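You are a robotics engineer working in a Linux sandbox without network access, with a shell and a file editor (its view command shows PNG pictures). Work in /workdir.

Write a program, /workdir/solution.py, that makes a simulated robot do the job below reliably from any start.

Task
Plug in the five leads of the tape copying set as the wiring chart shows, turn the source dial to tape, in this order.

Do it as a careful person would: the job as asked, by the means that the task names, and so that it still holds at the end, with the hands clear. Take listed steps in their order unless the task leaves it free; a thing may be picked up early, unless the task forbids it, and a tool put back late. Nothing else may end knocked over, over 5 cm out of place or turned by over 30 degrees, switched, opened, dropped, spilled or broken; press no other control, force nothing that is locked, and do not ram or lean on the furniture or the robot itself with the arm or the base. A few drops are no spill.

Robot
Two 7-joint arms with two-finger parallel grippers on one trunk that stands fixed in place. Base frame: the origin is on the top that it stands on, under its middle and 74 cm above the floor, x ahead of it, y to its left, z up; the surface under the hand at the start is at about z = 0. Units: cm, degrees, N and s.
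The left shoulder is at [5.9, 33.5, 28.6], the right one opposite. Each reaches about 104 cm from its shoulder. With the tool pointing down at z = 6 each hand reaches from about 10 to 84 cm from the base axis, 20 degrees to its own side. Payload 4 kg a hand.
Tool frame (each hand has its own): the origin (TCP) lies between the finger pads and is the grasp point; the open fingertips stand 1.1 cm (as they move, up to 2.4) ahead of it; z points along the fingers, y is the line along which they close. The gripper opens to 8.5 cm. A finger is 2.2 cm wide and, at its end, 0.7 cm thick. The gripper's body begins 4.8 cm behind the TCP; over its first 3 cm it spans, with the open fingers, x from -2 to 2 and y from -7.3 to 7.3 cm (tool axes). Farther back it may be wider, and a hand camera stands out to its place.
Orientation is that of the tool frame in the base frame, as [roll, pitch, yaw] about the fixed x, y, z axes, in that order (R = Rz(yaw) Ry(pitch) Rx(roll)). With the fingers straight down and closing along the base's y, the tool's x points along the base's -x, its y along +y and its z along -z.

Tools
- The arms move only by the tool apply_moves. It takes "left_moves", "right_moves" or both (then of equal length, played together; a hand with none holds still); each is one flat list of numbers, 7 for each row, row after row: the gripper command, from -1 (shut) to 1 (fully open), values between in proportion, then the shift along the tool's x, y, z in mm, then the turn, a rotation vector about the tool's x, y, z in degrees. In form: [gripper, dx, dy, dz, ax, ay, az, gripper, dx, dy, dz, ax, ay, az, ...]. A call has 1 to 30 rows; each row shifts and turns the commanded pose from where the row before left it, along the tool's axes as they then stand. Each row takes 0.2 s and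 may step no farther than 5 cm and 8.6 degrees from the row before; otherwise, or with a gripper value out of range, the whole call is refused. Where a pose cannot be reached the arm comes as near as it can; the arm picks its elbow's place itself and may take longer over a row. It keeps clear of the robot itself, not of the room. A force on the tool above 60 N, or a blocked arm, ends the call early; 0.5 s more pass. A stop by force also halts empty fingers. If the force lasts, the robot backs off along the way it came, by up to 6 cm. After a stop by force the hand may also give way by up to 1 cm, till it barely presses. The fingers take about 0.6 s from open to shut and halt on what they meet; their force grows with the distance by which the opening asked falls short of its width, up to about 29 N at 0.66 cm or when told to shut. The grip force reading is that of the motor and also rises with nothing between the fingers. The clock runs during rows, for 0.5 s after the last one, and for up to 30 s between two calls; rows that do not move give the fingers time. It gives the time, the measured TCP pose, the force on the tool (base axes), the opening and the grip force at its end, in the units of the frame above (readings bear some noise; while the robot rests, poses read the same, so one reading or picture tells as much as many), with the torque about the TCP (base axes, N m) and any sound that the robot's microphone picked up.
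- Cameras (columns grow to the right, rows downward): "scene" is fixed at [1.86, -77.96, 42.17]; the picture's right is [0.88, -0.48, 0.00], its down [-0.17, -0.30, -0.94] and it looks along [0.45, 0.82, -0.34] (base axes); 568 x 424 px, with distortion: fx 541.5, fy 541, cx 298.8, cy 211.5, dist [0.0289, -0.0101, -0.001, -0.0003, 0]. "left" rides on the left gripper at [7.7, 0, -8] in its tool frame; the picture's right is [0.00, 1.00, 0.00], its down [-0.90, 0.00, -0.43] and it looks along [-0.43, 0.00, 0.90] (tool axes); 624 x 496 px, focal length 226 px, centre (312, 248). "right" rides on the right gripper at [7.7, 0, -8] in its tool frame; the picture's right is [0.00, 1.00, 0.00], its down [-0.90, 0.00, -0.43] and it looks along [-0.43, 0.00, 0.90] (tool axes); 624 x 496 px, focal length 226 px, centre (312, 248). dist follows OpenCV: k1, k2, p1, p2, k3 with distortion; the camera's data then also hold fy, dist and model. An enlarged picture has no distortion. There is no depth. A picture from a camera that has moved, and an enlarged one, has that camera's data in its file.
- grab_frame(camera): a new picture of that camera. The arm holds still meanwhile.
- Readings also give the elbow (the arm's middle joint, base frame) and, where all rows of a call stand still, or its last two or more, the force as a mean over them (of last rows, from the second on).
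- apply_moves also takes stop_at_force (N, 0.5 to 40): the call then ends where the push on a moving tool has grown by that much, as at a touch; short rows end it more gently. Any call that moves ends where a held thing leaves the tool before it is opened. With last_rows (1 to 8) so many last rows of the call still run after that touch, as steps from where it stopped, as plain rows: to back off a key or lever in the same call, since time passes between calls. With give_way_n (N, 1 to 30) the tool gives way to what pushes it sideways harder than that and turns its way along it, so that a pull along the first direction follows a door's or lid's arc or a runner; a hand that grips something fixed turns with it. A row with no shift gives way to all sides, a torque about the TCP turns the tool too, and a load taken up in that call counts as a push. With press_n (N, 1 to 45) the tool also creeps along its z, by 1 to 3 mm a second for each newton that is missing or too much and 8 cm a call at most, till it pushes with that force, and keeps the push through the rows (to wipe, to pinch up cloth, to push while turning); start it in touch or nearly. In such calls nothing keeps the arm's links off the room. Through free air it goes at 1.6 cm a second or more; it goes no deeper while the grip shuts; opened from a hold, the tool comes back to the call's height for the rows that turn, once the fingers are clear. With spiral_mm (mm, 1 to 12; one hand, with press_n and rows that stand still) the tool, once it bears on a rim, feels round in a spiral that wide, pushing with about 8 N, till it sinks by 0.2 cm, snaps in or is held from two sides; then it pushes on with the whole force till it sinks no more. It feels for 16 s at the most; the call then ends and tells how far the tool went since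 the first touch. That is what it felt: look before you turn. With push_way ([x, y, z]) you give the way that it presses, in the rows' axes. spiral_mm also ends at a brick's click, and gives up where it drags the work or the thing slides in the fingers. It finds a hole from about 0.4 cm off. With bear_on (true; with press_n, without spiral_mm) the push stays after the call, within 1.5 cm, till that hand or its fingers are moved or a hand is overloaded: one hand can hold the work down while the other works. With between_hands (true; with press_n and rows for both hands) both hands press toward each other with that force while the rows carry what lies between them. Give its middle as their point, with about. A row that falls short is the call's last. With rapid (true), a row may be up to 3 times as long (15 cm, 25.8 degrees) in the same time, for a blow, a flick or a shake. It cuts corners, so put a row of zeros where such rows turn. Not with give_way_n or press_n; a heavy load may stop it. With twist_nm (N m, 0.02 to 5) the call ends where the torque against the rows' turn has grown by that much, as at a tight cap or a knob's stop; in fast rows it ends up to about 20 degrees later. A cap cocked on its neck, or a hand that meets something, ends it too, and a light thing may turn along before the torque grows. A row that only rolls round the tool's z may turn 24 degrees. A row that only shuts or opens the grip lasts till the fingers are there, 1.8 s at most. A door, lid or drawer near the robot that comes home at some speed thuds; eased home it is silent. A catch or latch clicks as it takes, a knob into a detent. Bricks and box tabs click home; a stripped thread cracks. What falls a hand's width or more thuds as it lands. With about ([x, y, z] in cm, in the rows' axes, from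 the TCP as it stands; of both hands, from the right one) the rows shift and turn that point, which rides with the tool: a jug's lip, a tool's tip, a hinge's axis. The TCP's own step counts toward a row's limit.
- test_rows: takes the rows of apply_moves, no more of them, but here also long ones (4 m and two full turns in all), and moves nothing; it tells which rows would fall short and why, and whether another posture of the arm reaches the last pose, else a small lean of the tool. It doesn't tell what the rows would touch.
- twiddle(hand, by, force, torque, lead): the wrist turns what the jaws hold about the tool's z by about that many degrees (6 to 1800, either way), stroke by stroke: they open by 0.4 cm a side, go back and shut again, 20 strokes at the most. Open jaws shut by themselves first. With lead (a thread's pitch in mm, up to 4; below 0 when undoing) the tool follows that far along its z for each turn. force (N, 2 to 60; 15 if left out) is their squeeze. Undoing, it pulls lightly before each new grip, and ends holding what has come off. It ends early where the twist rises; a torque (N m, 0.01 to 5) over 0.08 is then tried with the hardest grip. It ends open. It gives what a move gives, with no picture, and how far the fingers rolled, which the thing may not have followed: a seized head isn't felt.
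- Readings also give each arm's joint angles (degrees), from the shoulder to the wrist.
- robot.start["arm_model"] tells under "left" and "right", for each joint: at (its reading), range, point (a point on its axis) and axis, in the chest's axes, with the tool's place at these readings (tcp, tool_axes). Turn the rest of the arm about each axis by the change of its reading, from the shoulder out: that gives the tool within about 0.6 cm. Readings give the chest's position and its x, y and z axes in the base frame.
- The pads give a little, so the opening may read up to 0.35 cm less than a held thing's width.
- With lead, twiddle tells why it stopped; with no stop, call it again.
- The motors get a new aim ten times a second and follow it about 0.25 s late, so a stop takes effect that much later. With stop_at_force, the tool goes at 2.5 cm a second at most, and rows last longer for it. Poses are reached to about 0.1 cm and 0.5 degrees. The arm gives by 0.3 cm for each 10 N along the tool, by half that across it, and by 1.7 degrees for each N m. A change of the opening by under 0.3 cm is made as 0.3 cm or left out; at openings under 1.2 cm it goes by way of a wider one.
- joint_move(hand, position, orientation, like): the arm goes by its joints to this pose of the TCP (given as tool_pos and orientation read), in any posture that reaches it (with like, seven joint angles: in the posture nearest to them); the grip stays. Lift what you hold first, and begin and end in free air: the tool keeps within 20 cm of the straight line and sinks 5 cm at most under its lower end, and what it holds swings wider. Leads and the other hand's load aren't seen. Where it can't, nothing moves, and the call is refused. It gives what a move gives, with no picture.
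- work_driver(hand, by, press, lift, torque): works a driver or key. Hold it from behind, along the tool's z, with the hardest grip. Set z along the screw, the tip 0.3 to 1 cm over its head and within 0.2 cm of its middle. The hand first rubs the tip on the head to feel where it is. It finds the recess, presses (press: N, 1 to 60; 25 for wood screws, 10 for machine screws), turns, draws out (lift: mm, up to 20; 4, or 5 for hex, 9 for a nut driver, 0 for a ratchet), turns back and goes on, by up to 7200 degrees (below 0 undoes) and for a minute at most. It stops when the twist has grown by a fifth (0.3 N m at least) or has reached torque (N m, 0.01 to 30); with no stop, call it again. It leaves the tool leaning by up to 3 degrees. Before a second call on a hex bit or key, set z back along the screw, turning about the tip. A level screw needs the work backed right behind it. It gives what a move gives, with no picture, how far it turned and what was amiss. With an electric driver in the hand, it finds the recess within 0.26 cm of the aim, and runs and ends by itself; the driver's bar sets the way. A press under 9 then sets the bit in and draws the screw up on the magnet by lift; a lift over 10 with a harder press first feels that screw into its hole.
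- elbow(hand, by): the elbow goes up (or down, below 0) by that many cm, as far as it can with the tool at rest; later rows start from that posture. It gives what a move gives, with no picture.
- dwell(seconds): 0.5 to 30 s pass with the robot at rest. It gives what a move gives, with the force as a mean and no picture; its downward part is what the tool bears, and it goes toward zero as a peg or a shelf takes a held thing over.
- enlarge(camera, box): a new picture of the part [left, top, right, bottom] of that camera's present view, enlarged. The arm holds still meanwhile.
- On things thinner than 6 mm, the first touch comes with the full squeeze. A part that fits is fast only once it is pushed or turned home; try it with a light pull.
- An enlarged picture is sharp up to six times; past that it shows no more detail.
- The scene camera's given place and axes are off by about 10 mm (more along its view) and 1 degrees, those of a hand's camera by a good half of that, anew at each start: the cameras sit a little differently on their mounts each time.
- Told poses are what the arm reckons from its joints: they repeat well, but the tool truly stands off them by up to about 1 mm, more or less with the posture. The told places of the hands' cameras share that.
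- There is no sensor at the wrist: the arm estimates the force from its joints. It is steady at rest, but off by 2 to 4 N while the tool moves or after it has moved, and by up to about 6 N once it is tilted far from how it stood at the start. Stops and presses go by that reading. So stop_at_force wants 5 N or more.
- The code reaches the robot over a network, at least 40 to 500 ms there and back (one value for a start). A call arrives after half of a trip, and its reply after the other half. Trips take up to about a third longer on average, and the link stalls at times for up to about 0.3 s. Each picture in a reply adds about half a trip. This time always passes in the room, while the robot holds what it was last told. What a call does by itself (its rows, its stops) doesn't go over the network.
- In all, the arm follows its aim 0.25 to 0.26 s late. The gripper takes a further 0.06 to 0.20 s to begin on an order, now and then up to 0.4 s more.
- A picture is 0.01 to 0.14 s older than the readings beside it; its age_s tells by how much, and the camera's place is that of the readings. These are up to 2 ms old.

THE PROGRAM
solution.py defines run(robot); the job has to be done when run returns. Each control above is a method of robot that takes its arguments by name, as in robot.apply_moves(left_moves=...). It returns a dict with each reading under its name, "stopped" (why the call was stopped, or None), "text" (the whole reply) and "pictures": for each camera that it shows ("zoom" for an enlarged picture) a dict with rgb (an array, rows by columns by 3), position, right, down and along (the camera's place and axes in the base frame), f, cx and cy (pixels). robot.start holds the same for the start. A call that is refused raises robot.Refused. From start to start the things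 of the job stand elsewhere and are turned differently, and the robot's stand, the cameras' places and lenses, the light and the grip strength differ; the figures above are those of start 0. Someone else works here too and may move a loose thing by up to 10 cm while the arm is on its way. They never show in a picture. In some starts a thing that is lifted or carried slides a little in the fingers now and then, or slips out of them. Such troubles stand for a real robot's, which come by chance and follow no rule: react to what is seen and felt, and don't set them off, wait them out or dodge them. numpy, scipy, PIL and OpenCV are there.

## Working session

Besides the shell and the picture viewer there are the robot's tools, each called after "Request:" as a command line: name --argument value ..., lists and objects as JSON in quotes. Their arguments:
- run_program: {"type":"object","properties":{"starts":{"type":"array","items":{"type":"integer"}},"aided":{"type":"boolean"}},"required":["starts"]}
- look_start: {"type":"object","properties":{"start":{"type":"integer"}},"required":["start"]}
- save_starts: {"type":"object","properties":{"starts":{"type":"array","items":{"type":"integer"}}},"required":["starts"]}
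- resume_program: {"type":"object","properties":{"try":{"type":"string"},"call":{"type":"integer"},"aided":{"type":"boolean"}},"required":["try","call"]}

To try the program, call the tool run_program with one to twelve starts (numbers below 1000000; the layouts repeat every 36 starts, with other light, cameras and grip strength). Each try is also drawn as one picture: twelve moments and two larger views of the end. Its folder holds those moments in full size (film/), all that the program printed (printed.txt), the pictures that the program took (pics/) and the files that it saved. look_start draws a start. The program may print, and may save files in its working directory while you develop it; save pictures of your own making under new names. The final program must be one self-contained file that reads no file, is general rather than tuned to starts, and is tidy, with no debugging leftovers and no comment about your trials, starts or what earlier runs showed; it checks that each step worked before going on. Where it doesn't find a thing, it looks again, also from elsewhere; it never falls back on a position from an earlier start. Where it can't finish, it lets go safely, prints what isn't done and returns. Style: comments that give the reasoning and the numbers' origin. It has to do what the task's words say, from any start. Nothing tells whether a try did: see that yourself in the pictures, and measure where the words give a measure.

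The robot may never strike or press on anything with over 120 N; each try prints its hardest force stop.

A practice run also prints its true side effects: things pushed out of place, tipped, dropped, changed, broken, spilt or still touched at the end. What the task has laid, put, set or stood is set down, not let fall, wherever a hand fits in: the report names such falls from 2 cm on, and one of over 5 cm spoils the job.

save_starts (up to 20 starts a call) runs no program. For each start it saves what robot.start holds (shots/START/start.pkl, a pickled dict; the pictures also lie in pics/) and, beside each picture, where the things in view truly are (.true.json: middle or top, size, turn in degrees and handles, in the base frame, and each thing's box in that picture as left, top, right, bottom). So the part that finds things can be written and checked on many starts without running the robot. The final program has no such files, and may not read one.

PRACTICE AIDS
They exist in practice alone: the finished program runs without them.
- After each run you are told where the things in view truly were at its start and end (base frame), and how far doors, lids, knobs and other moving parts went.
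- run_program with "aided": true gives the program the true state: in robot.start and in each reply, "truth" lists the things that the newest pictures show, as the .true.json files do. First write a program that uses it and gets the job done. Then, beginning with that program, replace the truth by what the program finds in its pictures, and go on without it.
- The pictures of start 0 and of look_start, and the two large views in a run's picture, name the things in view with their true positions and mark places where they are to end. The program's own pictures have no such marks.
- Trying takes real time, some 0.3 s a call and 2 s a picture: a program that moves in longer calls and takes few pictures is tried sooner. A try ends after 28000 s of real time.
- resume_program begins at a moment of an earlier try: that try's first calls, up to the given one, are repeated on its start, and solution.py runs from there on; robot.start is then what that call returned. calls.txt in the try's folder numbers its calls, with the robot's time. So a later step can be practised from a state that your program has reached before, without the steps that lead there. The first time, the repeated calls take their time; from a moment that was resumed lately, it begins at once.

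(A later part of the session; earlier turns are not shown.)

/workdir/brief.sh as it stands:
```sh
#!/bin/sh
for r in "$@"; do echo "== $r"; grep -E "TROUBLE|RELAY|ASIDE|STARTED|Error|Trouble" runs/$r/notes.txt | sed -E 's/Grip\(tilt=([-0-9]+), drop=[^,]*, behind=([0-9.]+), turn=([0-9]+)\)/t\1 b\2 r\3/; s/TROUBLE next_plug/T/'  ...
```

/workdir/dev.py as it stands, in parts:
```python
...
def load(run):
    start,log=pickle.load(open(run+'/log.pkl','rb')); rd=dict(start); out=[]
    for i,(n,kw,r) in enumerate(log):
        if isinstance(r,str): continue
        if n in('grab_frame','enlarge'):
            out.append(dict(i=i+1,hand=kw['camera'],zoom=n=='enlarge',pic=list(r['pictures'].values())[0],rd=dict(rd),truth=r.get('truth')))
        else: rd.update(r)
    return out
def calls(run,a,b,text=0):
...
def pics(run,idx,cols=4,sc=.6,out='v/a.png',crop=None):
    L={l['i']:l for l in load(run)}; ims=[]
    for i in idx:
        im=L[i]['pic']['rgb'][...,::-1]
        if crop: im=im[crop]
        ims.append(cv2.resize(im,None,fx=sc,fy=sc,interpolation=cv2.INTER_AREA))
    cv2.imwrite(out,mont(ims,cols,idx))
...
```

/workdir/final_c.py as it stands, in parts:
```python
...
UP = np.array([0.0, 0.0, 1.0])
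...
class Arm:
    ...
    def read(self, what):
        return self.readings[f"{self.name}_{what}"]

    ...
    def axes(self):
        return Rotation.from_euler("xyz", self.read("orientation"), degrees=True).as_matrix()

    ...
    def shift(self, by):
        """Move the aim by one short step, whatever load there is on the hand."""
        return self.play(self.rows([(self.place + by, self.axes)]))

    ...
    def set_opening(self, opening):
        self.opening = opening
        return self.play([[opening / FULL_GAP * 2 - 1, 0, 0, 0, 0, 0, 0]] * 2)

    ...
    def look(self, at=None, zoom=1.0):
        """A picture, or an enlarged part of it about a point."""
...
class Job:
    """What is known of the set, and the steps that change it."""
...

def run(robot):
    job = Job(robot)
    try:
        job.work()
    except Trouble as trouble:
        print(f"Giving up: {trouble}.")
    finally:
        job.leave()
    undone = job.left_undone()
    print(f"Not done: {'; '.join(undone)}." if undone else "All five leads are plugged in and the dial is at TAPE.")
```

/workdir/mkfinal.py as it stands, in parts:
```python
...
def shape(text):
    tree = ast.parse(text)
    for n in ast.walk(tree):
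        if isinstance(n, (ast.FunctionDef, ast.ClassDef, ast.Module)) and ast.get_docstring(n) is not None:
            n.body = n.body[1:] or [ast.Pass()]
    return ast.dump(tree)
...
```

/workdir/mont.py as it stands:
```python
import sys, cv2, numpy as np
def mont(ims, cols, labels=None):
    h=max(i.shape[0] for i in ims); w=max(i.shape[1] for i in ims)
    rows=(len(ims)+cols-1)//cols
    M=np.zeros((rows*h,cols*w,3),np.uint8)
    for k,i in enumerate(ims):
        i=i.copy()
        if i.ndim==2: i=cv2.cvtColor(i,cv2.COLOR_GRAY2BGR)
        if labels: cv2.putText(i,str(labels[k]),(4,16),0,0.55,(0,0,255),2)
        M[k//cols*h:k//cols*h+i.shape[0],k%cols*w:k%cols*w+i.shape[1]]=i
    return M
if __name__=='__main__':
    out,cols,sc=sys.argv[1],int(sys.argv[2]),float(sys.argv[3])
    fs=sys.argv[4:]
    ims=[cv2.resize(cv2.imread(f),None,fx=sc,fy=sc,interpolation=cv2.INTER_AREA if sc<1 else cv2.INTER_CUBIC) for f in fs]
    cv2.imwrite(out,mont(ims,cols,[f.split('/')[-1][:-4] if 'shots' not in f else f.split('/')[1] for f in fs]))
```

Request:
run_program --starts '[9,113,121,123,110,115,127,128,130,134,137,142]'

```text
start 9: the program ran to its end; ended at 1448 s after 768 calls; force stops 0; side effects: none; picture: runs/042_start9/film.png
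truly, at the start (base frame, cm): red lead middle [26.0, 27.7, 0.3]; red plug middle [37.8, 31.1, 0.6], turned -89.0 degrees; red plug middle [37.9, 24.7, 0.6], turned -89.0 degrees; yellow lead middle [26.8, 17.5, 0.3]; yellow plug middle [38.8, 18.2, 0.6], turned -102.0 degrees; yellow plug middle [37.5, 12.0, 0.6], turned -102.0 degrees; green lead middle [27.7, 3.9, 0.3]; green plug middle [39.8, 6.1, 0.6], turned -94.0 degrees; green plug middle [39.3, -0.3, 0.6], turned -94.0 degrees; white lead middle [27.9, -13.2, 0.3]; white plug middle [39.6, -9.5, 0.6], turned -87.0 degrees; white plug middle [39.9, -15.9, 0.6], turned -87.0 degrees; blue lead middle [20.5, -15.8, 0.4]; blue plug middle [32.5, -14.0, 0.5], turned -97.0 degrees; blue plug middle [31.6, -20.4, 0.5], turned -97.0 degrees; source dial middle [51.0, -7.0, 8.1], turned to 0.0 degrees (shut 0.0, open 120.0)
truly, at the end (base frame, cm): red lead middle [34.3, 2.8, 1.9]; red plug middle [45.9, 8.6, 3.6], turned -90.0 degrees; red plug middle [45.8, -2.6, 3.6], turned -91.0 degrees; yellow lead middle [34.4, 29.7, 1.6]; yellow plug middle [45.7, 35.6, 3.6], turned -90.0 degrees; yellow plug middle [45.7, 24.5, 3.6], turned -90.0 degrees; green lead middle [35.4, -25.4, 1.7]; green plug middle [45.6, -14.3, 3.6], turned -91.0 degrees; green plug middle [45.9, -36.7, 3.6], turned -90.0 degrees; white lead middle [34.3, 6.7, 1.7]; white plug middle [45.9, 12.4, 3.6], turned -90.0 degrees; white plug middle [45.9, 1.0, 3.6], turned -91.0 degrees; blue lead middle [34.4, -16.4, 1.6]; blue plug middle [45.4, -10.4, 3.6], turned -90.0 degrees; blue plug middle [45.6, -23.0, 3.6], turned -92.0 degrees; source dial middle [52.8, -6.8, 8.1], turned to 120.0 degrees (shut 0.0, open 120.0)
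truly, parts that move: source dial turns from 0 (shut) to 120 (open) degrees: 0 at the start, 0 to 120 on the way, 120 at the end
real 1684 seated 10 dial True started 0 troubles 0

start 113: the program ran to its end; ended at 1135 s after 688 calls; force stops 0; side effects: none; picture: runs/042_start113/film.png
truly, at the start (base frame, cm): red lead middle [19.4, 13.7, 0.3]; red plug middle [30.8, 18.5, 0.6], turned -82.0 degrees; red plug middle [31.6, 12.1, 0.6], turned -82.0 degrees; yellow lead middle [24.9, 1.2, 0.3]; yellow plug middle [35.8, 6.4, 0.6], turned -80.0 degrees; yellow plug middle [36.9, 0.2, 0.6], turned -80.0 degrees; green lead middle [26.2, -17.7, 0.3]; green plug middle [36.7, -11.2, 0.6], turned -72.0 degrees; green plug middle [38.5, -17.3, 0.6], turned -77.0 degrees; white lead middle [23.7, -21.6, 0.4]; white plug middle [36.6, -23.9, 0.6], turned -107.0 degrees; white plug middle [31.7, -30.4, 0.6], turned -120.0 degrees; blue lead middle [23.0, -34.0, 0.3]; blue plug middle [35.0, -35.3, 0.5], turned -112.0 degrees; blue plug middle [32.6, -41.3, 0.5], turned -112.0 degrees; source dial middle [52.8, -18.1, 8.1], turned to 0.0 degrees (shut 0.0, open 120.0)
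truly, at the end (base frame, cm): red lead middle [34.4, -8.5, 2.0]; red plug middle [45.9, -2.1, 3.6], turned -90.0 degrees; red plug middle [45.9, -14.2, 3.6], turned -90.0 degrees; yellow lead middle [34.4, 17.7, 1.6]; yellow plug middle [45.7, 22.7, 3.6], turned -90.0 degrees; yellow plug middle [45.7, 13.7, 3.6], turned -90.0 degrees; green lead middle [35.1, -35.6, 1.7]; green plug middle [45.9, -25.8, 3.6], turned -90.0 degrees; green plug middle [45.9, -45.9, 3.6], turned -90.0 degrees; white lead middle [34.5, -4.9, 2.7]; white plug middle [45.9, 1.7, 3.6], turned 90.0 degrees; white plug middle [45.9, -10.6, 3.6], turned -90.0 degrees; blue lead middle [34.4, -27.9, 1.8]; blue plug middle [45.6, -21.9, 3.6], turned -89.0 degrees; blue plug middle [45.7, -34.2, 3.6], turned -91.0 degrees; source dial middle [53.0, -18.2, 8.1], turned to 120.0 degrees (shut 0.0, open 120.0)
truly, parts that move: source dial turns from 0 (shut) to 120 (open) degrees: 0 at the start, 0 to 120 on the way, 120 at the end
real 1362 seated 10 dial True started 0 troubles 1

start 121: the program ran to its end; ended at 1491 s after 790 calls; force stops 0; side effects: none; picture: runs/042_start121/film.png
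truly, at the start (base frame, cm): red lead middle [10.4, 9.1, 0.3]; red plug middle [22.1, 12.9, 0.6], turned -85.0 degrees; red plug middle [22.4, 6.5, 0.6], turned -87.0 degrees; yellow lead middle [22.3, 14.0, 0.3]; yellow plug middle [34.1, 11.8, 0.6], turned -116.0 degrees; yellow plug middle [31.3, 6.0, 0.6], turned -116.0 degrees; green lead middle [24.2, -10.3, 0.3]; green plug middle [36.4, -11.2, 0.6], turned -109.0 degrees; green plug middle [34.3, -17.3, 0.6], turned -109.0 degrees; white lead middle [20.8, -23.0, 0.3]; white plug middle [33.1, -21.9, 0.6], turned -100.0 degrees; white plug middle [32.0, -28.2, 0.6], turned -100.0 degrees; blue lead middle [22.5, -31.4, 0.3]; blue plug middle [34.5, -32.5, 0.5], turned -111.0 degrees; blue plug middle [32.2, -38.5, 0.5], turned -111.0 degrees; source dial middle [47.9, -17.0, 8.1], turned to 0.0 degrees (shut 0.0, open 120.0)
truly, at the end (base frame, cm): red lead middle [29.4, -7.5, 1.6]; red plug middle [40.9, -1.3, 3.6], turned -90.0 degrees; red plug middle [40.8, -12.9, 3.6], turned -91.0 degrees; yellow lead middle [29.4, 17.6, 1.7]; yellow plug middle [40.7, 23.0, 3.6], turned -90.0 degrees; yellow plug middle [40.6, 14.5, 3.6], turned -90.0 degrees; green lead middle [29.8, -33.8, 1.7]; green plug middle [40.5, -24.5, 3.6], turned -91.0 degrees; green plug middle [40.8, -43.3, 3.6], turned -91.0 degrees; white lead middle [29.3, -3.2, 1.8]; white plug middle [40.9, 2.5, 3.6], turned -90.0 degrees; white plug middle [40.9, -9.3, 3.6], turned -91.0 degrees; blue lead middle [29.3, -26.9, 1.8]; blue plug middle [40.4, -20.6, 3.6], turned -90.0 degrees; blue plug middle [40.6, -33.7, 3.6], turned -93.0 degrees; source dial middle [47.8, -17.0, 8.1], turned to 120.0 degrees (shut 0.0, open 120.0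)
truly, parts that move: source dial turns from 0 (shut) to 120 (open) degrees: 0 at the start, 0 to 120 on the way, 120 at the end
real 1677 seated 10 dial True started 0 troubles 4

start 123: the program ran to its end; ended at 1591 s after 863 calls; force stops 0; side effects: none; picture: runs/042_start123/film.png
truly, at the start (base frame, cm): red lead middle [21.2, 19.8, 0.3]; red plug middle [30.1, 28.9, 0.6], turned -61.0 degrees; red plug middle [32.5, 22.8, 0.6], turned -55.0 degrees; yellow lead middle [17.2, 10.5, 0.4]; yellow plug middle [26.9, 18.0, 0.6], turned -64.0 degrees; yellow plug middle [28.9, 12.1, 0.6], turned -66.0 degrees; green lead middle [20.1, -5.3, 0.3]; green plug middle [28.2, 3.9, 0.6], turned -56.0 degrees; green plug middle [31.7, -1.4, 0.6], turned -56.0 degrees; white lead middle [22.1, -18.9, 0.3]; white plug middle [31.7, -11.4, 0.6], turned -69.0 degrees; white plug middle [34.4, -17.2, 0.6], turned -67.0 degrees; blue lead middle [15.0, -21.7, 0.4]; blue plug middle [27.3, -23.3, 0.6], turned -111.0 degrees; blue plug middle [24.1, -28.7, 0.5], turned -108.0 degrees; source dial middle [46.8, -7.6, 8.1], turned to 0.0 degrees (shut 0.0, open 120.0)
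truly, at the end (base frame, cm): red lead middle [29.4, 2.7, 1.9]; red plug middle [40.9, 9.2, 3.6], turned -90.0 degrees; red plug middle [40.9, -3.5, 3.6], turned -90.0 degrees; yellow lead middle [29.4, 28.4, 1.6]; yellow plug middle [40.7, 32.8, 3.6], turned -90.0 degrees; yellow plug middle [40.7, 25.0, 3.6], turned -90.0 degrees; green lead middle [29.9, -23.9, 1.7]; green plug middle [40.9, -15.1, 3.6], turned -90.0 degrees; green plug middle [40.9, -33.4, 3.6], turned -90.0 degrees; white lead middle [29.4, 6.6, 1.8]; white plug middle [40.9, 13.0, 3.6], turned -90.0 degrees; white plug middle [40.9, 0.1, 3.6], turned -90.0 degrees; blue lead middle [29.4, -17.2, 1.8]; blue plug middle [40.7, -11.2, 3.6], turned -89.0 degrees; blue plug middle [40.7, -23.3, 3.6], turned -90.0 degrees; source dial middle [48.0, -7.5, 8.1], turned to 120.0 degrees (shut 0.0, open 120.0)
truly, parts that move: source dial turns from 0 (shut) to 120 (open) degrees: 0 at the start, 0 to 120 on the way, 120 at the end
real 1787 seated 10 dial True started 2 troubles 1

start 110: the program ran to its end; ended at 1209 s after 655 calls; force stops 0; side effects: none; picture: runs/042_start110/film.png
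truly, at the start (base frame, cm): red lead middle [29.2, 31.4, 0.3]; red plug middle [41.2, 34.0, 0.6], turned -93.0 degrees; red plug middle [41.0, 27.6, 0.6], turned -93.0 degrees; yellow lead middle [22.8, 10.5, 0.4]; yellow plug middle [33.2, 15.7, 0.6], turned 124.0 degrees; yellow plug middle [32.9, 6.6, 0.6], turned 60.0 degrees; green lead middle [26.5, -2.7, 0.3]; green plug middle [37.8, 0.2, 0.6], turned -91.0 degrees; green plug middle [38.8, -7.0, 0.6], turned -102.0 degrees; white lead middle [31.0, -19.0, 0.3]; white plug middle [42.8, -19.1, 0.6], turned -99.0 degrees; white plug middle [41.8, -25.5, 0.6], turned -99.0 degrees; blue lead middle [19.2, -32.2, 0.3]; blue plug middle [26.8, -22.9, 0.5], turned -54.0 degrees; blue plug middle [30.6, -28.1, 0.5], turned -54.0 degrees; source dial middle [51.6, -6.4, 8.1], turned to 0.0 degrees (shut 0.0, open 120.0)
truly, at the end (base frame, cm): red lead middle [34.2, 3.0, 1.9]; red plug middle [45.8, 8.6, 3.6], turned -90.0 degrees; red plug middle [45.9, -2.1, 3.6], turned -91.0 degrees; yellow lead middle [34.7, 29.6, 2.8]; yellow plug middle [45.7, 34.2, 3.6], turned -90.0 degrees; yellow plug middle [45.7, 24.4, 3.6], turned 90.0 degrees; green lead middle [34.9, -23.1, 1.7]; green plug middle [45.7, -13.7, 3.6], turned -90.0 degrees; green plug middle [45.8, -33.0, 3.6], turned -90.0 degrees; white lead middle [34.3, 8.0, 1.8]; white plug middle [45.9, 12.4, 3.6], turned -90.0 degrees; white plug middle [45.8, 1.5, 3.6], turned -91.0 degrees; blue lead middle [34.3, -16.4, 1.7]; blue plug middle [45.5, -9.9, 3.6], turned -90.0 degrees; blue plug middle [45.6, -23.0, 3.6], turned -92.0 degrees; source dial middle [52.9, -6.2, 8.1], turned to 120.0 degrees (shut 0.0, open 120.0)
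truly, parts that move: source dial turns from 0 (shut) to 120 (open) degrees: 0 at the start, 0 to 120 on the way, 120 at the end
real 1460 seated 10 dial True started 0 troubles 0

start 115: the program ran to its end; ended at 1109 s after 656 calls; force stops 0; side effects: none; picture: runs/042_start115/film.png
truly, at the start (base frame, cm): red lead middle [28.2, 40.8, 0.3]; red plug middle [40.4, 42.4, 0.6], turned -97.0 degrees; red plug middle [39.6, 36.1, 0.6], turned -97.0 degrees; yellow lead middle [29.0, 15.8, 0.4]; yellow plug middle [38.5, 23.7, 0.6], turned -64.0 degrees; yellow plug middle [40.6, 17.8, 0.6], turned -68.0 degrees; green lead middle [23.0, 7.5, 0.4]; green plug middle [35.0, 7.4, 0.6], turned -108.0 degrees; green plug middle [33.9, 1.2, 0.6], turned -103.0 degrees; white lead middle [26.3, -12.7, 0.3]; white plug middle [37.1, -6.8, 0.6], turned -77.0 degrees; white plug middle [38.6, -13.0, 0.6], turned -77.0 degrees; blue lead middle [26.1, -23.4, 0.3]; blue plug middle [37.5, -19.5, 0.5], turned -87.0 degrees; blue plug middle [37.9, -25.9, 0.5], turned -87.0 degrees; source dial middle [52.6, -2.9, 8.1], turned to 0.0 degrees (shut 0.0, open 120.0)
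truly, at the end (base frame, cm): red lead middle [34.3, 7.2, 1.9]; red plug middle [45.9, 13.4, 3.6], turned -90.0 degrees; red plug middle [45.7, 1.2, 3.6], turned -91.0 degrees; yellow lead middle [34.4, 33.4, 1.7]; yellow plug middle [45.7, 38.4, 3.7], turned -90.0 degrees; yellow plug middle [45.7, 29.2, 3.6], turned -90.0 degrees; green lead middle [34.8, -19.2, 1.7]; green plug middle [45.7, -10.4, 3.6], turned -91.0 degrees; green plug middle [45.9, -28.3, 3.6], turned -90.0 degrees; white lead middle [34.3, 11.2, 1.8]; white plug middle [45.9, 17.2, 3.6], turned -90.0 degrees; white plug middle [45.8, 4.8, 3.6], turned -91.0 degrees; blue lead middle [34.3, -12.6, 1.8]; blue plug middle [45.5, -6.6, 3.6], turned -90.0 degrees; blue plug middle [45.6, -18.9, 3.6], turned -92.0 degrees; source dial middle [52.8, -2.9, 8.1], turned to 120.0 degrees (shut 0.0, open 120.0)
truly, parts that move: source dial turns from 0 (shut) to 120 (open) degrees: 0 at the start, 0 to 120 on the way, 120 at the end
real 1325 seated 10 dial True started 0 troubles 0

start 127: the program ran to its end; ended at 1795 s after 855 calls; force stops 0; side effects: none; picture: runs/042_start127/film.png
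truly, at the start (base frame, cm): red lead middle [21.0, 34.1, 0.3]; red plug middle [33.2, 32.9, 0.6], turned -111.0 degrees; red plug middle [31.0, 26.9, 0.6], turned -111.0 degrees; yellow lead middle [24.1, 19.1, 0.3]; yellow plug middle [35.5, 14.8, 0.6], turned -126.0 degrees; yellow plug middle [31.2, 9.3, 0.6], turned -126.0 degrees; green lead middle [30.6, 10.3, 0.3]; green plug middle [42.7, 12.7, 0.6], turned -93.0 degrees; green plug middle [42.3, 6.3, 0.6], turned -93.0 degrees; white lead middle [28.4, -22.8, 0.3]; white plug middle [38.9, -16.2, 0.6], turned -68.0 degrees; white plug middle [40.2, -21.4, 0.6], turned -69.0 degrees; blue lead middle [19.1, -19.9, 0.4]; blue plug middle [31.7, -22.8, 0.6], turned -112.0 degrees; blue plug middle [26.8, -27.9, 0.7], turned -116.0 degrees; source dial middle [51.8, -8.0, 8.1], turned to 0.0 degrees (shut 0.0, open 120.0)
truly, at the end (base frame, cm): red lead middle [34.3, 2.2, 1.9]; red plug middle [45.9, 8.7, 3.6], turned -90.0 degrees; red plug middle [45.8, -3.8, 3.6], turned -91.0 degrees; yellow lead middle [34.4, 29.0, 1.6]; yellow plug middle [45.7, 34.1, 3.6], turned -90.0 degrees; yellow plug middle [45.7, 24.5, 3.6], turned -90.0 degrees; green lead middle [34.8, -24.0, 1.7]; green plug middle [45.7, -15.5, 3.6], turned -90.0 degrees; green plug middle [45.9, -32.9, 3.6], turned -89.0 degrees; white lead middle [34.4, 5.9, 1.7]; white plug middle [45.9, 12.5, 3.6], turned -90.0 degrees; white plug middle [45.9, -0.2, 3.6], turned -91.0 degrees; blue lead middle [34.4, -17.0, 1.5]; blue plug middle [45.5, -11.6, 3.6], turned -90.0 degrees; blue plug middle [45.6, -23.0, 3.6], turned -92.0 degrees; source dial middle [52.9, -7.9, 8.1], turned to 120.0 degrees (shut 0.0, open 120.0)
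truly, parts that move: source dial turns from 0 (shut) to 120 (open) degrees: 0 at the start, 0 to 120 on the way, 120 at the end
real 1880 seated 10 dial True started 0 troubles 5

start 128: the program ran to its end; ended at 1383 s after 697 calls; force stops 0; side effects: none; picture: runs/042_start128/film.png
truly, at the start (base frame, cm): red lead middle [27.5, 28.4, 0.3]; red plug middle [38.9, 32.9, 0.6], turned -84.0 degrees; red plug middle [39.6, 26.5, 0.6], turned -84.0 degrees; yellow lead middle [28.8, 13.1, 0.3]; yellow plug middle [38.3, 20.6, 0.6], turned -67.0 degrees; yellow plug middle [40.8, 14.7, 0.6], turned -67.0 degrees; green lead middle [23.8, -0.1, 0.3]; green plug middle [34.1, 6.0, 0.6], turned -73.0 degrees; green plug middle [36.3, 0.7, 0.6], turned -77.0 degrees; white lead middle [24.0, -4.7, 0.5]; white plug middle [37.2, -7.8, 0.6], turned -112.0 degrees; white plug middle [31.5, -13.0, 0.6], turned -113.0 degrees; blue lead middle [26.2, -30.6, 0.3]; blue plug middle [34.6, -22.0, 0.5], turned -60.0 degrees; blue plug middle [37.9, -27.5, 0.5], turned -60.0 degrees; source dial middle [52.2, -1.8, 8.1], turned to 0.0 degrees (shut 0.0, open 120.0)
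truly, at the end (base frame, cm): red lead middle [34.3, 8.1, 1.9]; red plug middle [45.9, 14.1, 3.6], turned -90.0 degrees; red plug middle [45.8, 2.3, 3.6], turned -91.0 degrees; yellow lead middle [34.4, 34.0, 1.5]; yellow plug middle [45.6, 38.9, 3.6], turned -92.0 degrees; yellow plug middle [45.7, 30.0, 3.6], turned -90.0 degrees; green lead middle [34.8, -18.7, 1.7]; green plug middle [45.6, -9.3, 3.6], turned -91.0 degrees; green plug middle [45.8, -28.4, 3.6], turned -91.0 degrees; white lead middle [34.4, 11.8, 1.8]; white plug middle [45.9, 17.9, 3.6], turned -90.0 degrees; white plug middle [45.9, 5.9, 3.6], turned -91.0 degrees; blue lead middle [34.4, -12.2, 1.8]; blue plug middle [45.4, -5.4, 3.6], turned -91.0 degrees; blue plug middle [45.6, -19.1, 3.6], turned -91.0 degrees; source dial middle [52.8, -1.8, 8.1], turned to 120.0 degrees (shut 0.0, open 120.0)
truly, parts that move: source dial turns from 0 (shut) to 120 (open) degrees: 0 at the start, 0 to 120 on the way, 120 at the end
real 1518 seated 10 dial True started 0 troubles 0

start 130: the program ran to its end; ended at 1272 s after 799 calls; force stops 0; side effects: none; picture: runs/042_start130/film.png
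truly, at the start (base frame, cm): red lead middle [25.8, 42.8, 0.3]; red plug middle [37.7, 45.8, 0.6], turned -91.0 degrees; red plug middle [37.6, 39.4, 0.6], turned -91.0 degrees; yellow lead middle [24.4, 17.5, 0.3]; yellow plug middle [32.9, 26.0, 0.6], turned -60.0 degrees; yellow plug middle [36.1, 20.5, 0.6], turned -60.0 degrees; green lead middle [26.7, 7.6, 0.3]; green plug middle [39.0, 9.6, 0.6], turned -97.0 degrees; green plug middle [38.1, 3.2, 0.6], turned -97.0 degrees; white lead middle [24.2, -5.2, 0.3]; white plug middle [35.9, -1.4, 0.6], turned -87.0 degrees; white plug middle [36.3, -7.8, 0.6], turned -87.0 degrees; blue lead middle [24.7, -19.6, 0.3]; blue plug middle [36.6, -17.2, 0.5], turned -94.0 degrees; blue plug middle [36.1, -23.6, 0.5], turned -94.0 degrees; source dial middle [51.2, 3.0, 8.1], turned to 0.0 degrees (shut 0.0, open 120.0)
truly, at the end (base frame, cm): red lead middle [34.4, 13.2, 1.9]; red plug middle [45.9, 19.6, 3.6], turned -90.0 degrees; red plug middle [45.9, 7.1, 3.6], turned -90.0 degrees; yellow lead middle [34.3, 39.0, 1.7]; yellow plug middle [45.6, 43.8, 3.7], turned -90.0 degrees; yellow plug middle [45.7, 35.4, 3.6], turned -90.0 degrees; green lead middle [35.5, -15.8, 1.7]; green plug middle [45.8, -4.5, 3.6], turned -90.0 degrees; green plug middle [45.9, -27.6, 3.6], turned -92.0 degrees; white lead middle [34.4, 17.0, 1.8]; white plug middle [45.9, 23.4, 3.6], turned -90.0 degrees; white plug middle [45.9, 10.7, 3.6], turned -90.0 degrees; blue lead middle [34.4, -6.9, 1.7]; blue plug middle [45.5, -0.6, 3.5], turned -89.0 degrees; blue plug middle [45.7, -13.2, 3.6], turned -91.0 degrees; source dial middle [53.0, 3.1, 8.1], turned to 120.0 degrees (shut 0.0, open 120.0)
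truly, parts that move: source dial turns from 0 (shut) to 120 (open) degrees: 0 at the start, 0 to 120 on the way, 120 at the end
real 1475 seated 10 dial True started 1 troubles 4

start 134: the program ran to its end; ended at 1275 s after 713 calls; force stops 0; side effects: none; picture: runs/042_start134/film.png
truly, at the start (base frame, cm): red lead middle [28.4, 25.9, 0.3]; red plug middle [37.2, 34.6, 0.6], turned -60.0 degrees; red plug middle [40.2, 28.9, 0.6], turned -60.0 degrees; yellow lead middle [19.3, 20.4, 0.4]; yellow plug middle [30.9, 17.8, 0.7], turned -118.0 degrees; yellow plug middle [28.3, 11.8, 0.6], turned -120.0 degrees; green lead middle [28.4, 1.6, 0.5]; green plug middle [39.1, 7.9, 0.6], turned -68.0 degrees; green plug middle [40.4, 2.5, 0.6], turned -74.0 degrees; white lead middle [24.2, 0.2, 0.3]; white plug middle [35.6, -4.1, 0.7], turned -124.0 degrees; white plug middle [32.4, -9.1, 0.6], turned -124.0 degrees; blue lead middle [27.9, -20.1, 0.3]; blue plug middle [39.6, -17.3, 0.5], turned -92.0 degrees; blue plug middle [39.4, -23.7, 0.5], turned -92.0 degrees; source dial middle [51.0, -1.9, 8.1], turned to 0.0 degrees (shut 0.0, open 120.0)
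truly, at the end (base frame, cm): red lead middle [34.3, 7.7, 1.9]; red plug middle [45.9, 13.5, 3.6], turned -90.0 degrees; red plug middle [45.8, 2.3, 3.6], turned -91.0 degrees; yellow lead middle [34.4, 33.8, 1.6]; yellow plug middle [45.7, 39.1, 3.6], turned -91.0 degrees; yellow plug middle [45.7, 29.3, 3.6], turned -90.0 degrees; green lead middle [35.0, -20.0, 1.9]; green plug middle [45.6, -9.3, 3.6], turned -91.0 degrees; green plug middle [45.9, -29.8, 3.6], turned -91.0 degrees; white lead middle [34.3, 11.8, 1.8]; white plug middle [45.9, 17.3, 3.6], turned -90.0 degrees; white plug middle [45.9, 5.9, 3.6], turned -91.0 degrees; blue lead middle [34.4, -12.3, 1.7]; blue plug middle [45.4, -5.4, 3.6], turned -90.0 degrees; blue plug middle [45.6, -19.3, 3.6], turned -91.0 degrees; source dial middle [52.8, -1.8, 8.1], turned to 120.0 degrees (shut 0.0, open 120.0)
truly, parts that move: source dial turns from 0 (shut) to 120 (open) degrees: 0 at the start, 0 to 120 on the way, 120 at the end
real 1452 seated 10 dial True started 0 troubles 0

start 137: the program ran to its end; ended at 1402 s after 726 calls; force stops 0; side effects: none; picture: runs/042_start137/film.png
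truly, at the start (base frame, cm): red lead middle [27.1, 24.3, 0.3]; red plug middle [38.7, 27.9, 0.6], turned -86.0 degrees; red plug middle [39.3, 21.6, 0.6], turned -96.0 degrees; yellow lead middle [18.8, 15.8, 0.3]; yellow plug middle [30.7, 13.6, 0.6], turned -112.0 degrees; yellow plug middle [28.0, 8.3, 0.6], turned -118.0 degrees; green lead middle [28.1, 3.4, 0.3]; green plug middle [40.3, 1.8, 0.6], turned -112.0 degrees; green plug middle [37.8, -4.1, 0.6], turned -112.0 degrees; white lead middle [27.6, -11.7, 0.3]; white plug middle [39.7, -9.3, 0.6], turned -94.0 degrees; white plug middle [39.2, -15.7, 0.6], turned -94.0 degrees; blue lead middle [27.9, -33.0, 0.3]; blue plug middle [36.9, -25.0, 0.5], turned -64.0 degrees; blue plug middle [39.8, -30.7, 0.5], turned -64.0 degrees; source dial middle [52.3, -8.4, 8.1], turned to 0.0 degrees (shut 0.0, open 120.0)
truly, at the end (base frame, cm): red lead middle [34.3, 1.5, 1.9]; red plug middle [45.9, 7.8, 3.6], turned -90.0 degrees; red plug middle [45.9, -4.4, 3.6], turned -91.0 degrees; yellow lead middle [34.3, 27.2, 1.6]; yellow plug middle [45.6, 31.8, 3.6], turned -91.0 degrees; yellow plug middle [45.7, 23.6, 3.6], turned -91.0 degrees; green lead middle [34.8, -24.7, 1.7]; green plug middle [45.8, -16.0, 3.6], turned -90.0 degrees; green plug middle [45.9, -34.0, 3.6], turned -90.0 degrees; white lead middle [34.3, 5.3, 1.8]; white plug middle [45.9, 11.6, 3.6], turned -90.0 degrees; white plug middle [45.8, -0.8, 3.6], turned -91.0 degrees; blue lead middle [34.3, -17.5, 1.7]; blue plug middle [45.6, -12.1, 3.6], turned -90.0 degrees; blue plug middle [45.7, -23.2, 3.6], turned -91.0 degrees; source dial middle [52.9, -8.4, 8.1], turned to 120.0 degrees (shut 0.0, open 120.0)
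truly, parts that move: source dial turns from 0 (shut) to 120 (open) degrees: 0 at the start, 0 to 120 on the way, 120 at the end
real 1576 seated 10 dial True started 0 troubles 0

start 142: the program ran to its end; ended at 1333 s after 717 calls; force stops 0; side effects: none; picture: runs/042_start142/film.png
truly, at the start (base frame, cm): red lead middle [26.2, 22.1, 0.3]; red plug middle [35.5, 30.2, 0.6], turned -64.0 degrees; red plug middle [38.3, 24.4, 0.6], turned -64.0 degrees; yellow lead middle [22.1, 12.7, 0.3]; yellow plug middle [34.1, 12.2, 0.6], turned -108.0 degrees; yellow plug middle [32.2, 6.1, 0.6], turned -108.0 degrees; green lead middle [26.0, 4.3, 0.2]; green plug middle [38.6, 2.5, 0.6], turned -123.0 degrees; green plug middle [35.1, -2.9, 0.6], turned -123.0 degrees; white lead middle [25.6, -11.7, 0.3]; white plug middle [37.8, -10.7, 0.6], turned -100.0 degrees; white plug middle [36.7, -17.0, 0.6], turned -100.0 degrees; blue lead middle [22.2, -34.3, 0.3]; blue plug middle [30.8, -25.8, 0.5], turned -61.0 degrees; blue plug middle [33.9, -31.4, 0.5], turned -61.0 degrees; source dial middle [51.8, -6.7, 8.1], turned to 0.0 degrees (shut 0.0, open 120.0)
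truly, at the end (base frame, cm): red lead middle [34.3, 3.3, 1.9]; red plug middle [45.9, 9.6, 3.6], turned -90.0 degrees; red plug middle [45.9, -2.6, 3.6], turned -91.0 degrees; yellow lead middle [34.5, 31.0, 1.4]; yellow plug middle [45.7, 37.6, 3.5], turned -88.0 degrees; yellow plug middle [45.7, 25.4, 3.6], turned -90.0 degrees; green lead middle [35.1, -25.2, 1.8]; green plug middle [45.7, -14.2, 3.6], turned -90.0 degrees; green plug middle [45.9, -34.7, 3.6], turned -90.0 degrees; white lead middle [34.3, 7.2, 1.8]; white plug middle [45.9, 13.4, 3.6], turned -90.0 degrees; white plug middle [45.9, 1.0, 3.6], turned -91.0 degrees; blue lead middle [34.4, -16.9, 1.7]; blue plug middle [45.5, -10.4, 3.6], turned -90.0 degrees; blue plug middle [45.7, -23.7, 3.6], turned -91.0 degrees; source dial middle [52.9, -6.7, 8.1], turned to 120.0 degrees (shut 0.0, open 120.0)
truly, parts that move: source dial turns from 0 (shut) to 120 (open) degrees: 0 at the start, 0 to 120 on the way, 120 at the end
real 1485 seated 10 dial True started 0 troubles 0
```

```bash
cd /workdir; python3 mkfinal.py; cmp solution.py final_c.py && echo same; ./brief.sh 042_start113 042_start121 042_start123 042_start127 042_start130; for r in runs/042_*; do echo -n "$(basename $r) nudges $(grep -c nudged $r/notes.txt); "; done; echo; for r in runs/031_*; do echo -n "$(grep -c nudged $r/notes.txt) "; done
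```

```text
same code as src_031: False | lines 1488 | longest 128
same
== 042_start113
185 ASIDE green right t0 b1.68 r0 cost 1.4 upper [19, 14] 0
196 T Unreachable('the right arm does not reach all the way from [ 36. -11.   5.]')
204 ASIDE green right t0 b1.68 r0 cost 2.0 upper [19, 14] 1
231 ASIDE yellow left t0 b1.68 r0 cost 0.2 upper [50, 50] 1
== 042_start121
164 ASIDE green right t0 b1.68 r0 cost 0.2 upper [51, 51] 0
175 T Unreachable('the right arm does not reach all the way from [ 36. -11.   5.]')
183 ASIDE green right t0 b1.68 r0 cost 0.3 upper [51, 51] 1
210 ASIDE yellow left t0 b1.68 r0 cost 0.3 upper [32, 19] 0
241 ASIDE red left t0 b1.68 r0 cost 4.4 upper [22, 18] 0
254 T Trouble('the fingers met something 1.1 cm above the table')
266 ASIDE red left t0 b1.68 r0 cost 4.8 upper [22, 18] 1
279 T Trouble('the fingers met something 1.0 cm above the table')
291 ASIDE red left t0 b2.4 r0 cost 6.2 upper [22, 18] 0
304 T Trouble('the fingers met something 1.1 cm above the table')
316 ASIDE red left t0 b2.4 r0 cost 6.6 upper [22, 18] 1
== 042_start123
192 ASIDE green right t0 b1.68 r0 cost 0.4 upper [50, 50] 0
222 ASIDE yellow left t0 b1.68 r0 cost 0.3 upper [51, 51] 1
373 STARTED ('audio converter', 'IN R') [-0.5, -2.6, 0.5] [ 0.63 -0.05  0.86]
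554 T Trouble('the blue plug missed its socket')
781 STARTED ('small speaker', 'IN') [-2.4, -0.8, -4.0] [ 0.16  0.12 -0.04]
== 042_start127
202 ASIDE green right t0 b1.68 r0 cost 0.4 upper [19, 29] 1
231 ASIDE yellow left t0 b1.68 r0 cost 3.2 upper [51, 51] 1
241 T Trouble('the fingers met something 1.1 cm above the table')
256 ASIDE yellow left t0 b1.68 r0 cost 3.2 upper [50, 50] 0
268 T Trouble('the fingers shut on 0.0 cm, which is not a yellow plug')
283 ASIDE yellow left t0 b2.4 r0 cost 4.9 upper [51, 51] 1
293 T Trouble('the fingers met something 0.8 cm above the table')
308 ASIDE yellow left t0 b2.4 r0 cost 4.9 upper [51, 51] 0
320 T Trouble('the fingers shut on 0.0 cm, which is not a yellow plug')
335 ASIDE yellow left t0 b1.68 r180 cost 6.0 upper [50, 50] 1
346 T Trouble('the fingers met something 0.9 cm above the table')
361 ASIDE yellow left t0 b2.4 r180 cost 4.9 upper [51, 51] 0
429 ASIDE blue right t0 b1.68 r0 cost 1.1 upper [50, 50] 0
== 042_start130
201 ASIDE green right t0 b1.68 r0 cost 0.1 upper [50, 50] 1
232 ASIDE yellow left t0 b1.68 r0 cost 0.3 upper [50, 50] 1
243 T Unreachable('the left arm does not reach all the way from [36. 20.  5.]')
251 ASIDE yellow left t-10 b1.68 r0 cost 0.8 upper [51, 51] 0
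262 T Unreachable('the left arm does not reach all the way from [33. 26.  5.]')
270 ASIDE yellow left t0 b2.4 r0 cost 2.0 upper [50, 50] 1
281 T Unreachable('the left arm does not reach all the way from [35. 20.  5.]')
289 ASIDE yellow left t0 b1.68 r0 cost 2.3 upper [50, 50] 0
666 T Trouble('the socket IN of the small speaker could not be made out')
720 STARTED ('small speaker', 'IN') [-1.7, 1.2, -1.8] [-0.04 -0.53  0.11]
042_start110 nudges 6; 042_start113 nudges 8; 042_start115 nudges 7; 042_start121 nudges 6; 042_start123 nudges 9; 042_start127 nudges 10; 042_start128 nudges 9; 042_start130 nudges 10; 042_start134 nudges 13; 042_start137 nudges 11; 042_start142 nudges 13; 042_start9 nudges 13; 
12 11 7 10 9 9 9 11 11 7 12 10 
```

```bash
cd /workdir; sed -n '/^231 /,/^380 /p' runs/042_start127/notes.txt | cut -c1-150 | head -40; echo; sed -n '/^241 /,/^335 /p' runs/042_start121/notes.txt | cut -c1-150 | head -24; python3 - <<'EOF'
from dev import *
L=load('runs/042_start127'); print([l['i'] for l in L if 225<l['i']<375])
L=load('runs/042_start121'); print([l['i'] for l in L if 235<l['i']<335])
EOF
```

```text
231 ASIDE yellow left Grip(tilt=0, drop=0.5, behind=1.68, turn=0) cost 3.2 upper [51, 51] 1
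237 stereo [36.58 15.    0.76] dip -1.1 apart 40 [0.9, 0.89]
237 plug [37.87 15.19  0.6 ] yaw 9 dip -0
241 TROUBLE next_plug Trouble('the fingers met something 1.1 cm above the table')
256 ASIDE yellow left Grip(tilt=0, drop=0.5, behind=1.68, turn=0) cost 3.2 upper [50, 50] 0
262 stereo [36.69 14.2   3.13] dip 24.4 apart 40 [0.85, 0.93]
262 plug [37.82 14.54  2.48] yaw 17 dip 24
267 picked gap 0.00 high -0.01 grip 21.8
268 TROUBLE next_plug Trouble('the fingers shut on 0.0 cm, which is not a yellow plug')
283 ASIDE yellow left Grip(tilt=0, drop=0.5, behind=2.4, turn=0) cost 4.9 upper [51, 51] 1
289 stereo [36.56 14.98  0.78] dip -1.1 apart 40 [0.89, 0.89]
289 plug [37.85 15.17  0.6 ] yaw 9 dip -0
293 TROUBLE next_plug Trouble('the fingers met something 0.8 cm above the table')
308 ASIDE yellow left Grip(tilt=0, drop=0.5, behind=2.4, turn=0) cost 4.9 upper [51, 51] 0
314 stereo [36.68 14.13  3.29] dip 24.4 apart 40 [0.87, 0.94]
314 plug [37.81 14.48  2.63] yaw 17 dip 24
319 picked gap 0.00 high 0.02 grip 23.0
320 TROUBLE next_plug Trouble('the fingers shut on 0.0 cm, which is not a yellow plug')
335 ASIDE yellow left Grip(tilt=0, drop=0.5, behind=1.68, turn=180) cost 6.0 upper [50, 50] 1
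342 stereo [36.53 15.06  0.67] dip -1.1 apart 40 [0.91, 0.92]
342 plug [37.82 15.24  0.6 ] yaw 8 dip -0
346 TROUBLE next_plug Trouble('the fingers met something 0.9 cm above the table')
361 ASIDE yellow left Grip(tilt=0, drop=0.5, behind=2.4, turn=180) cost 4.9 upper [51, 51] 0
367 stereo [36.56 15.02  0.7 ] dip -1.1 apart 36 [0.91, 0.94]
367 plug [37.85 15.2   0.6 ] yaw 8 dip -0
372 picked gap 1.15 high -0.05 grip 28.7
385 PLAN left white ('cassette player', 'PLAY L') 9 cost 0.4
396 socket cassette player PLAY L [47.09 12.44  3.64] yaw -0.2 pattern 1.0 like 0.83 share 1.00
402 stereo [ 38.8  -16.24   0.86] dip -3.3 apart 38 [0.96, 0.91]
402 plug [ 40.   -15.73   0.74] yaw 23 dip -3
407 picked gap 1.19 high -0.03 grip 28.3
409 held -0.33 gap 1.19
412 pushed short 0.45 higher 0.06 [-2.4, -0.3, 0.7] False
413    step [-0.02 -0.02  0.  ] [-5.0, 0.5, -0.2]  
414    step [ 0.   -0.01  0.01] [-11.6, 0.8, 2.2]  
415    step [ 0.23 -0.04 -0.01] [-13.5, 0.3, 1.7] True 
416 DONE ('cassette player', 'PLAY L') [0.2, 1.0, -2.8] [-0.24 -0.03  0.07]
429 ASIDE blue right Grip(tilt=0, drop=np.float64(0.4), behind=1.68, turn=0) cost 1.1 upper [50, 50] 0
435 stereo [33.4  -7.24  0.64] dip 1.9 apart 43 [0.92, 0.91]
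435 plug [34.67 -6.97  0.5 ] yaw 12 dip 0

241 ASIDE red left Grip(tilt=0, drop=0.5, behind=1.68, turn=0) cost 4.4 upper [22, 18] 0
250 stereo [24.49  7.27  0.7 ] dip -1.0 apart 41 [0.93, 0.96]
250 plug [25.62  6.63  0.6 ] yaw -30 dip -0
254 TROUBLE next_plug Trouble('the fingers met something 1.1 cm above the table')
266 ASIDE red left Grip(tilt=0, drop=0.5, behind=1.68, turn=0) cost 4.8 upper [22, 18] 1
275 stereo [22.49  6.12  0.7 ] dip -0.0 apart 37 [0.96, 0.96]
275 plug [23.79  6.    0.6 ] yaw -5 dip -0
279 TROUBLE next_plug Trouble('the fingers met something 1.0 cm above the table')
291 ASIDE red left Grip(tilt=0, drop=0.5, behind=2.4, turn=0) cost 6.2 upper [22, 18] 0
300 stereo [24.49  7.26  0.76] dip -1.0 apart 41 [0.92, 0.96]
300 plug [25.62  6.61  0.6 ] yaw -30 dip -0
304 TROUBLE next_plug Trouble('the fingers met something 1.1 cm above the table')
316 ASIDE red left Grip(tilt=0, drop=0.5, behind=2.4, turn=0) cost 6.6 upper [22, 18] 1
325 stereo [22.5   6.1   0.75] dip -0.0 apart 38 [0.95, 0.95]
325 plug [23.8   5.98  0.6 ] yaw -5 dip -0
330 picked gap 1.20 high -0.02 grip 32.8
343 PLAN left white ('cassette player', 'PLAY L') 9 cost 0.4
354 socket cassette player PLAY L [42.09  2.42  3.77] yaw 0.0 pattern 2.0 like 0.83 share 1.00
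360 stereo [ 33.02 -21.98   0.85] dip -0.9 apart 44 [0.92, 0.96]
360 plug [ 34.3  -22.21   0.6 ] yaw -10 dip -0
365 picked gap 1.20 high -0.02 grip 33.0
367 held -0.04 gap 1.20
370 pushed short -0.05 higher 0.06 [-2.4, -0.5, 1.0] True
371 DONE ('cassette player', 'PLAY L') [0.6, 0.2, -1.2] [0.04 0.04 0.02]
[230, 231, 234, 237, 248, 249, 255, 256, 259, 262, 275, 276, 282, 283, 286, 289, 300, 301, 307, 308, 311, 314, 327, 328, 334, 335, 339, 342, 353, 354, 360, 361, 364, 367]
[236, 237, 240, 241, 247, 250, 261, 262, 265, 266, 272, 275, 286, 287, 290, 291, 297, 300, 311, 312, 315, 316, 322, 325]
```

```bash
cd /workdir; python3 - <<'EOF'
from dev import *
pics('runs/042_start127',[231,234,237,259,262,367],cols=3,sc=.62,out='v/b.png')
pics('runs/042_start121',[241,247,250],cols=3,sc=.62,out='v/c.png')
a,b=cv2.imread('v/b.png'),cv2.imread('v/c.png'); w=min(a.shape[1],b.shape[1]); cv2.imwrite('v/a.png',np.vstack([a[:,:w],b[:,:w]]))
calls('runs/042_start127',238,243); calls('runs/042_start127',368,373)
EOF
```

```text
238 447.2 l 2 sum [0. 0. 0.]  [46.26, 6.75, 19.02] [179.9, 0.1, -151.4] F [-0.9, -0.1, -0.9] gap 2.13 0.1  
240 450.6 l 9 sum [ 64. 112. 140.]  [36.25, 14.97, 4.9] [179.8, 0.2, -171.7] F [-1.4, 0.7, 1.2] gap 2.13 0.1  
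241 452.5 l 5 sum [ 1. -0. 24.] {'stop_at_force': 10} [36.3, 14.88, 3.58] [-179.7, -0.1, -171.6] F [0.1, 0.4, 1.5] gap 2.13 0.1  stopped in row 5 (left hand): the force 
242 453.9 l 2 sum [  0.  -0. -60.]  [36.22, 14.86, 9.63] [-179.7, 0.0, -171.7] F [-0.5, 0.1, 0.0] gap 2.13 0.0  
243 456.1 l 6 sum [  22.    2. -204.]  [34.02, 14.84, 29.91] [-179.7, 0.0, -171.7] F [-1.2, -0.7, -0.4] gap 2.13 0.1  
368 730.5 l 2 sum [0. 0. 0.]  [33.36, 4.48, 22.01] [179.9, -0.1, 8.4] F [-0.3, 1.3, 0.4] gap 2.06 0.1  
370 733.3 l 8 sum [  36. -100.  170.]  [35.51, 14.89, 5.04] [-179.9, 0.0, 7.9] F [-1.5, 0.9, -1.0] gap 2.06 0.0  
371 735.5 l 6 sum [-0.  0. 26.] {'stop_at_force': 10} [35.42, 14.88, 2.43] [-179.9, -0.1, 7.8] F [-0.7, 0.5, 2.1] gap 2.06 0.1  
372 737.0 l 2 sum [0. 0. 0.]  [35.44, 14.91, 2.46] [-179.9, -0.1, 7.8] F [-1.0, 0.6, 0.8] gap 1.15 28.7  
373 761.0 l 30 sum [   7. -115. -440.] {'stop_at_force': 9.0} [34.24, 26.65, 46.36] [179.9, 0.0, 12.2] F [-1.4, -0.5, 1.2] gap 1.15 29.2  
```

View /workdir/v/a.png

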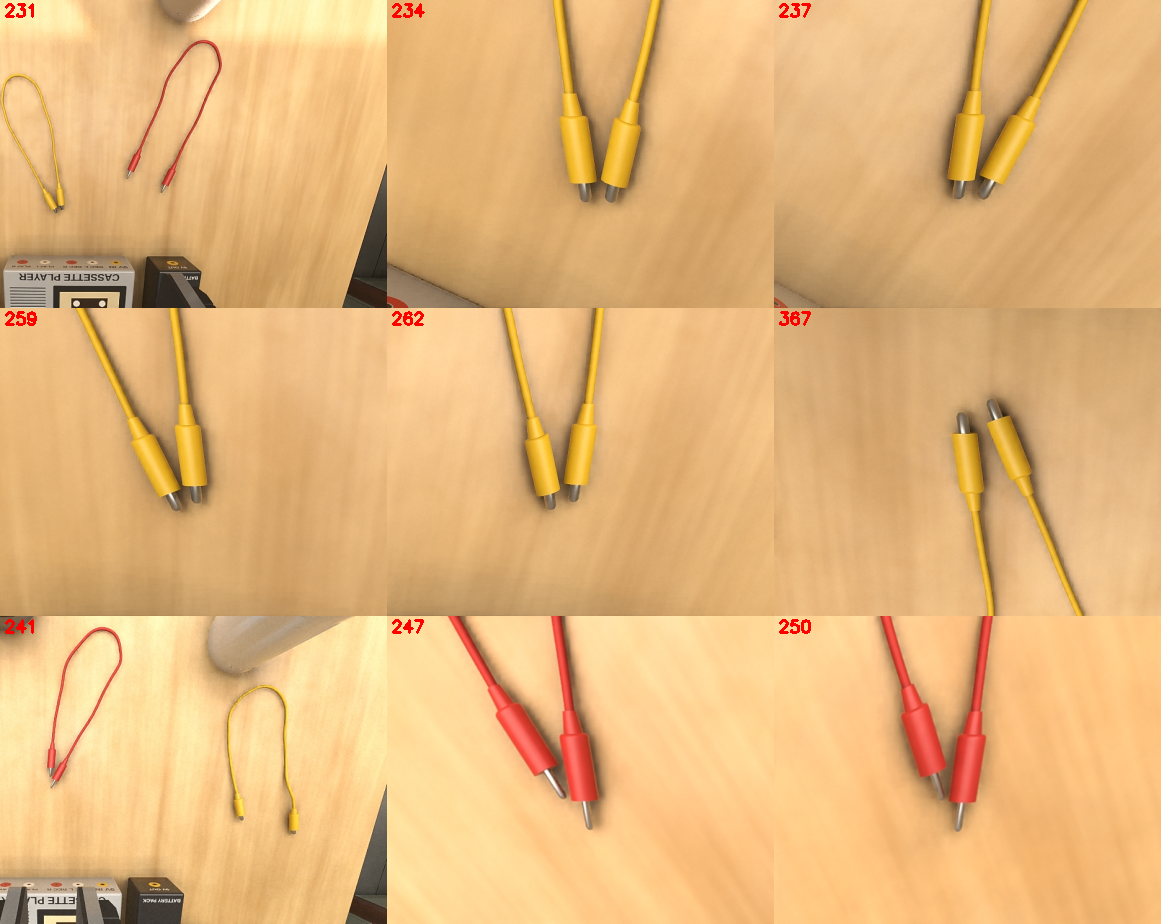

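```bash
cd /workdir; python3 - <<'EOF'
s=open('final_c.py').read()
s=s[:s.index('def run(robot):')]
s+='''
def run(robot):
    job = Job(robot)
    arm = job.arms[0]
    arm.opening = 2.1
    def show(tag):
        print(tag, arm.place, arm.read("contact_force"), arm.read("finger_gap"))
        arm.look(arm.place + 2 * arm.axes[:, 2], 3)
    show("start")
    arm.shift(-0.3 * UP); show("down")
    arm.set_opening(arm.opening + 2.5); show("open")
    arm.shift(6 * UP); show("up")
'''
open('solution.py','w').write(s)
EOF
```

```text
(no output)
```

Request:
resume_program --try "042_start127" --call 241

```text
start 127: the program ran to its end; ended at 460 s after 7 calls; force stops 0; side effects: none; picture: runs/043_start127/film.png
truly, at the start (base frame, cm): red lead middle [21.0, 34.1, 0.3]; red plug middle [33.2, 32.9, 0.6], turned -111.0 degrees; red plug middle [31.0, 26.9, 0.6], turned -111.0 degrees; yellow lead middle [24.1, 19.1, 0.3]; yellow plug middle [35.5, 14.8, 0.6], turned -126.0 degrees; yellow plug middle [31.2, 9.3, 0.6], turned -126.0 degrees; green lead middle [30.6, 10.3, 0.3]; green plug middle [42.7, 12.7, 0.6], turned -93.0 degrees; green plug middle [42.3, 6.3, 0.6], turned -93.0 degrees; white lead middle [28.4, -22.8, 0.3]; white plug middle [38.9, -16.2, 0.6], turned -68.0 degrees; white plug middle [40.2, -21.4, 0.6], turned -69.0 degrees; blue lead middle [19.1, -19.9, 0.4]; blue plug middle [31.7, -22.8, 0.6], turned -112.0 degrees; blue plug middle [26.8, -27.9, 0.7], turned -116.0 degrees; source dial middle [51.8, -8.0, 8.1], turned to 0.0 degrees (shut 0.0, open 120.0)
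truly, at the end (base frame, cm): red lead middle [21.0, 34.1, 0.3]; red plug middle [33.2, 32.9, 0.6], turned -111.0 degrees; red plug middle [31.0, 26.9, 0.6], turned -111.0 degrees; yellow lead middle [26.0, 10.3, 0.3]; yellow plug middle [36.4, 15.0, 0.6], turned -82.0 degrees; yellow plug middle [37.3, 13.2, 0.6], turned -61.0 degrees; green lead middle [24.7, -51.5, 0.3]; green plug middle [34.8, -48.7, 0.6], turned -110.0 degrees; green plug middle [37.4, -57.7, 0.7], turned -106.0 degrees; white lead middle [28.4, -22.8, 0.3]; white plug middle [38.9, -16.2, 0.6], turned -68.0 degrees; white plug middle [40.2, -21.4, 0.6], turned -69.0 degrees; blue lead middle [19.1, -19.9, 0.4]; blue plug middle [31.7, -22.8, 0.6], turned -112.0 degrees; blue plug middle [26.8, -27.9, 0.7], turned -116.0 degrees; source dial middle [53.0, -8.0, 8.1], turned to 0.0 degrees (shut 0.0, open 120.0)
truly, parts that move: source dial turns from 0 (shut) to 120 (open) degrees: 0 at the start, 0 to 0 on the way, 0 at the end
start [36.29 14.88  3.55] [0.1, 0.4, 1.5] 2.13
down [36.34 14.77  3.56] [-0.4, -0.5, 7.1] 2.13
open [36.33 14.78  3.58] [0.4, 0.2, 0.1] 4.65
up [36.3  14.87  9.29] [-1.2, 1.1, -0.5] 4.65
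```

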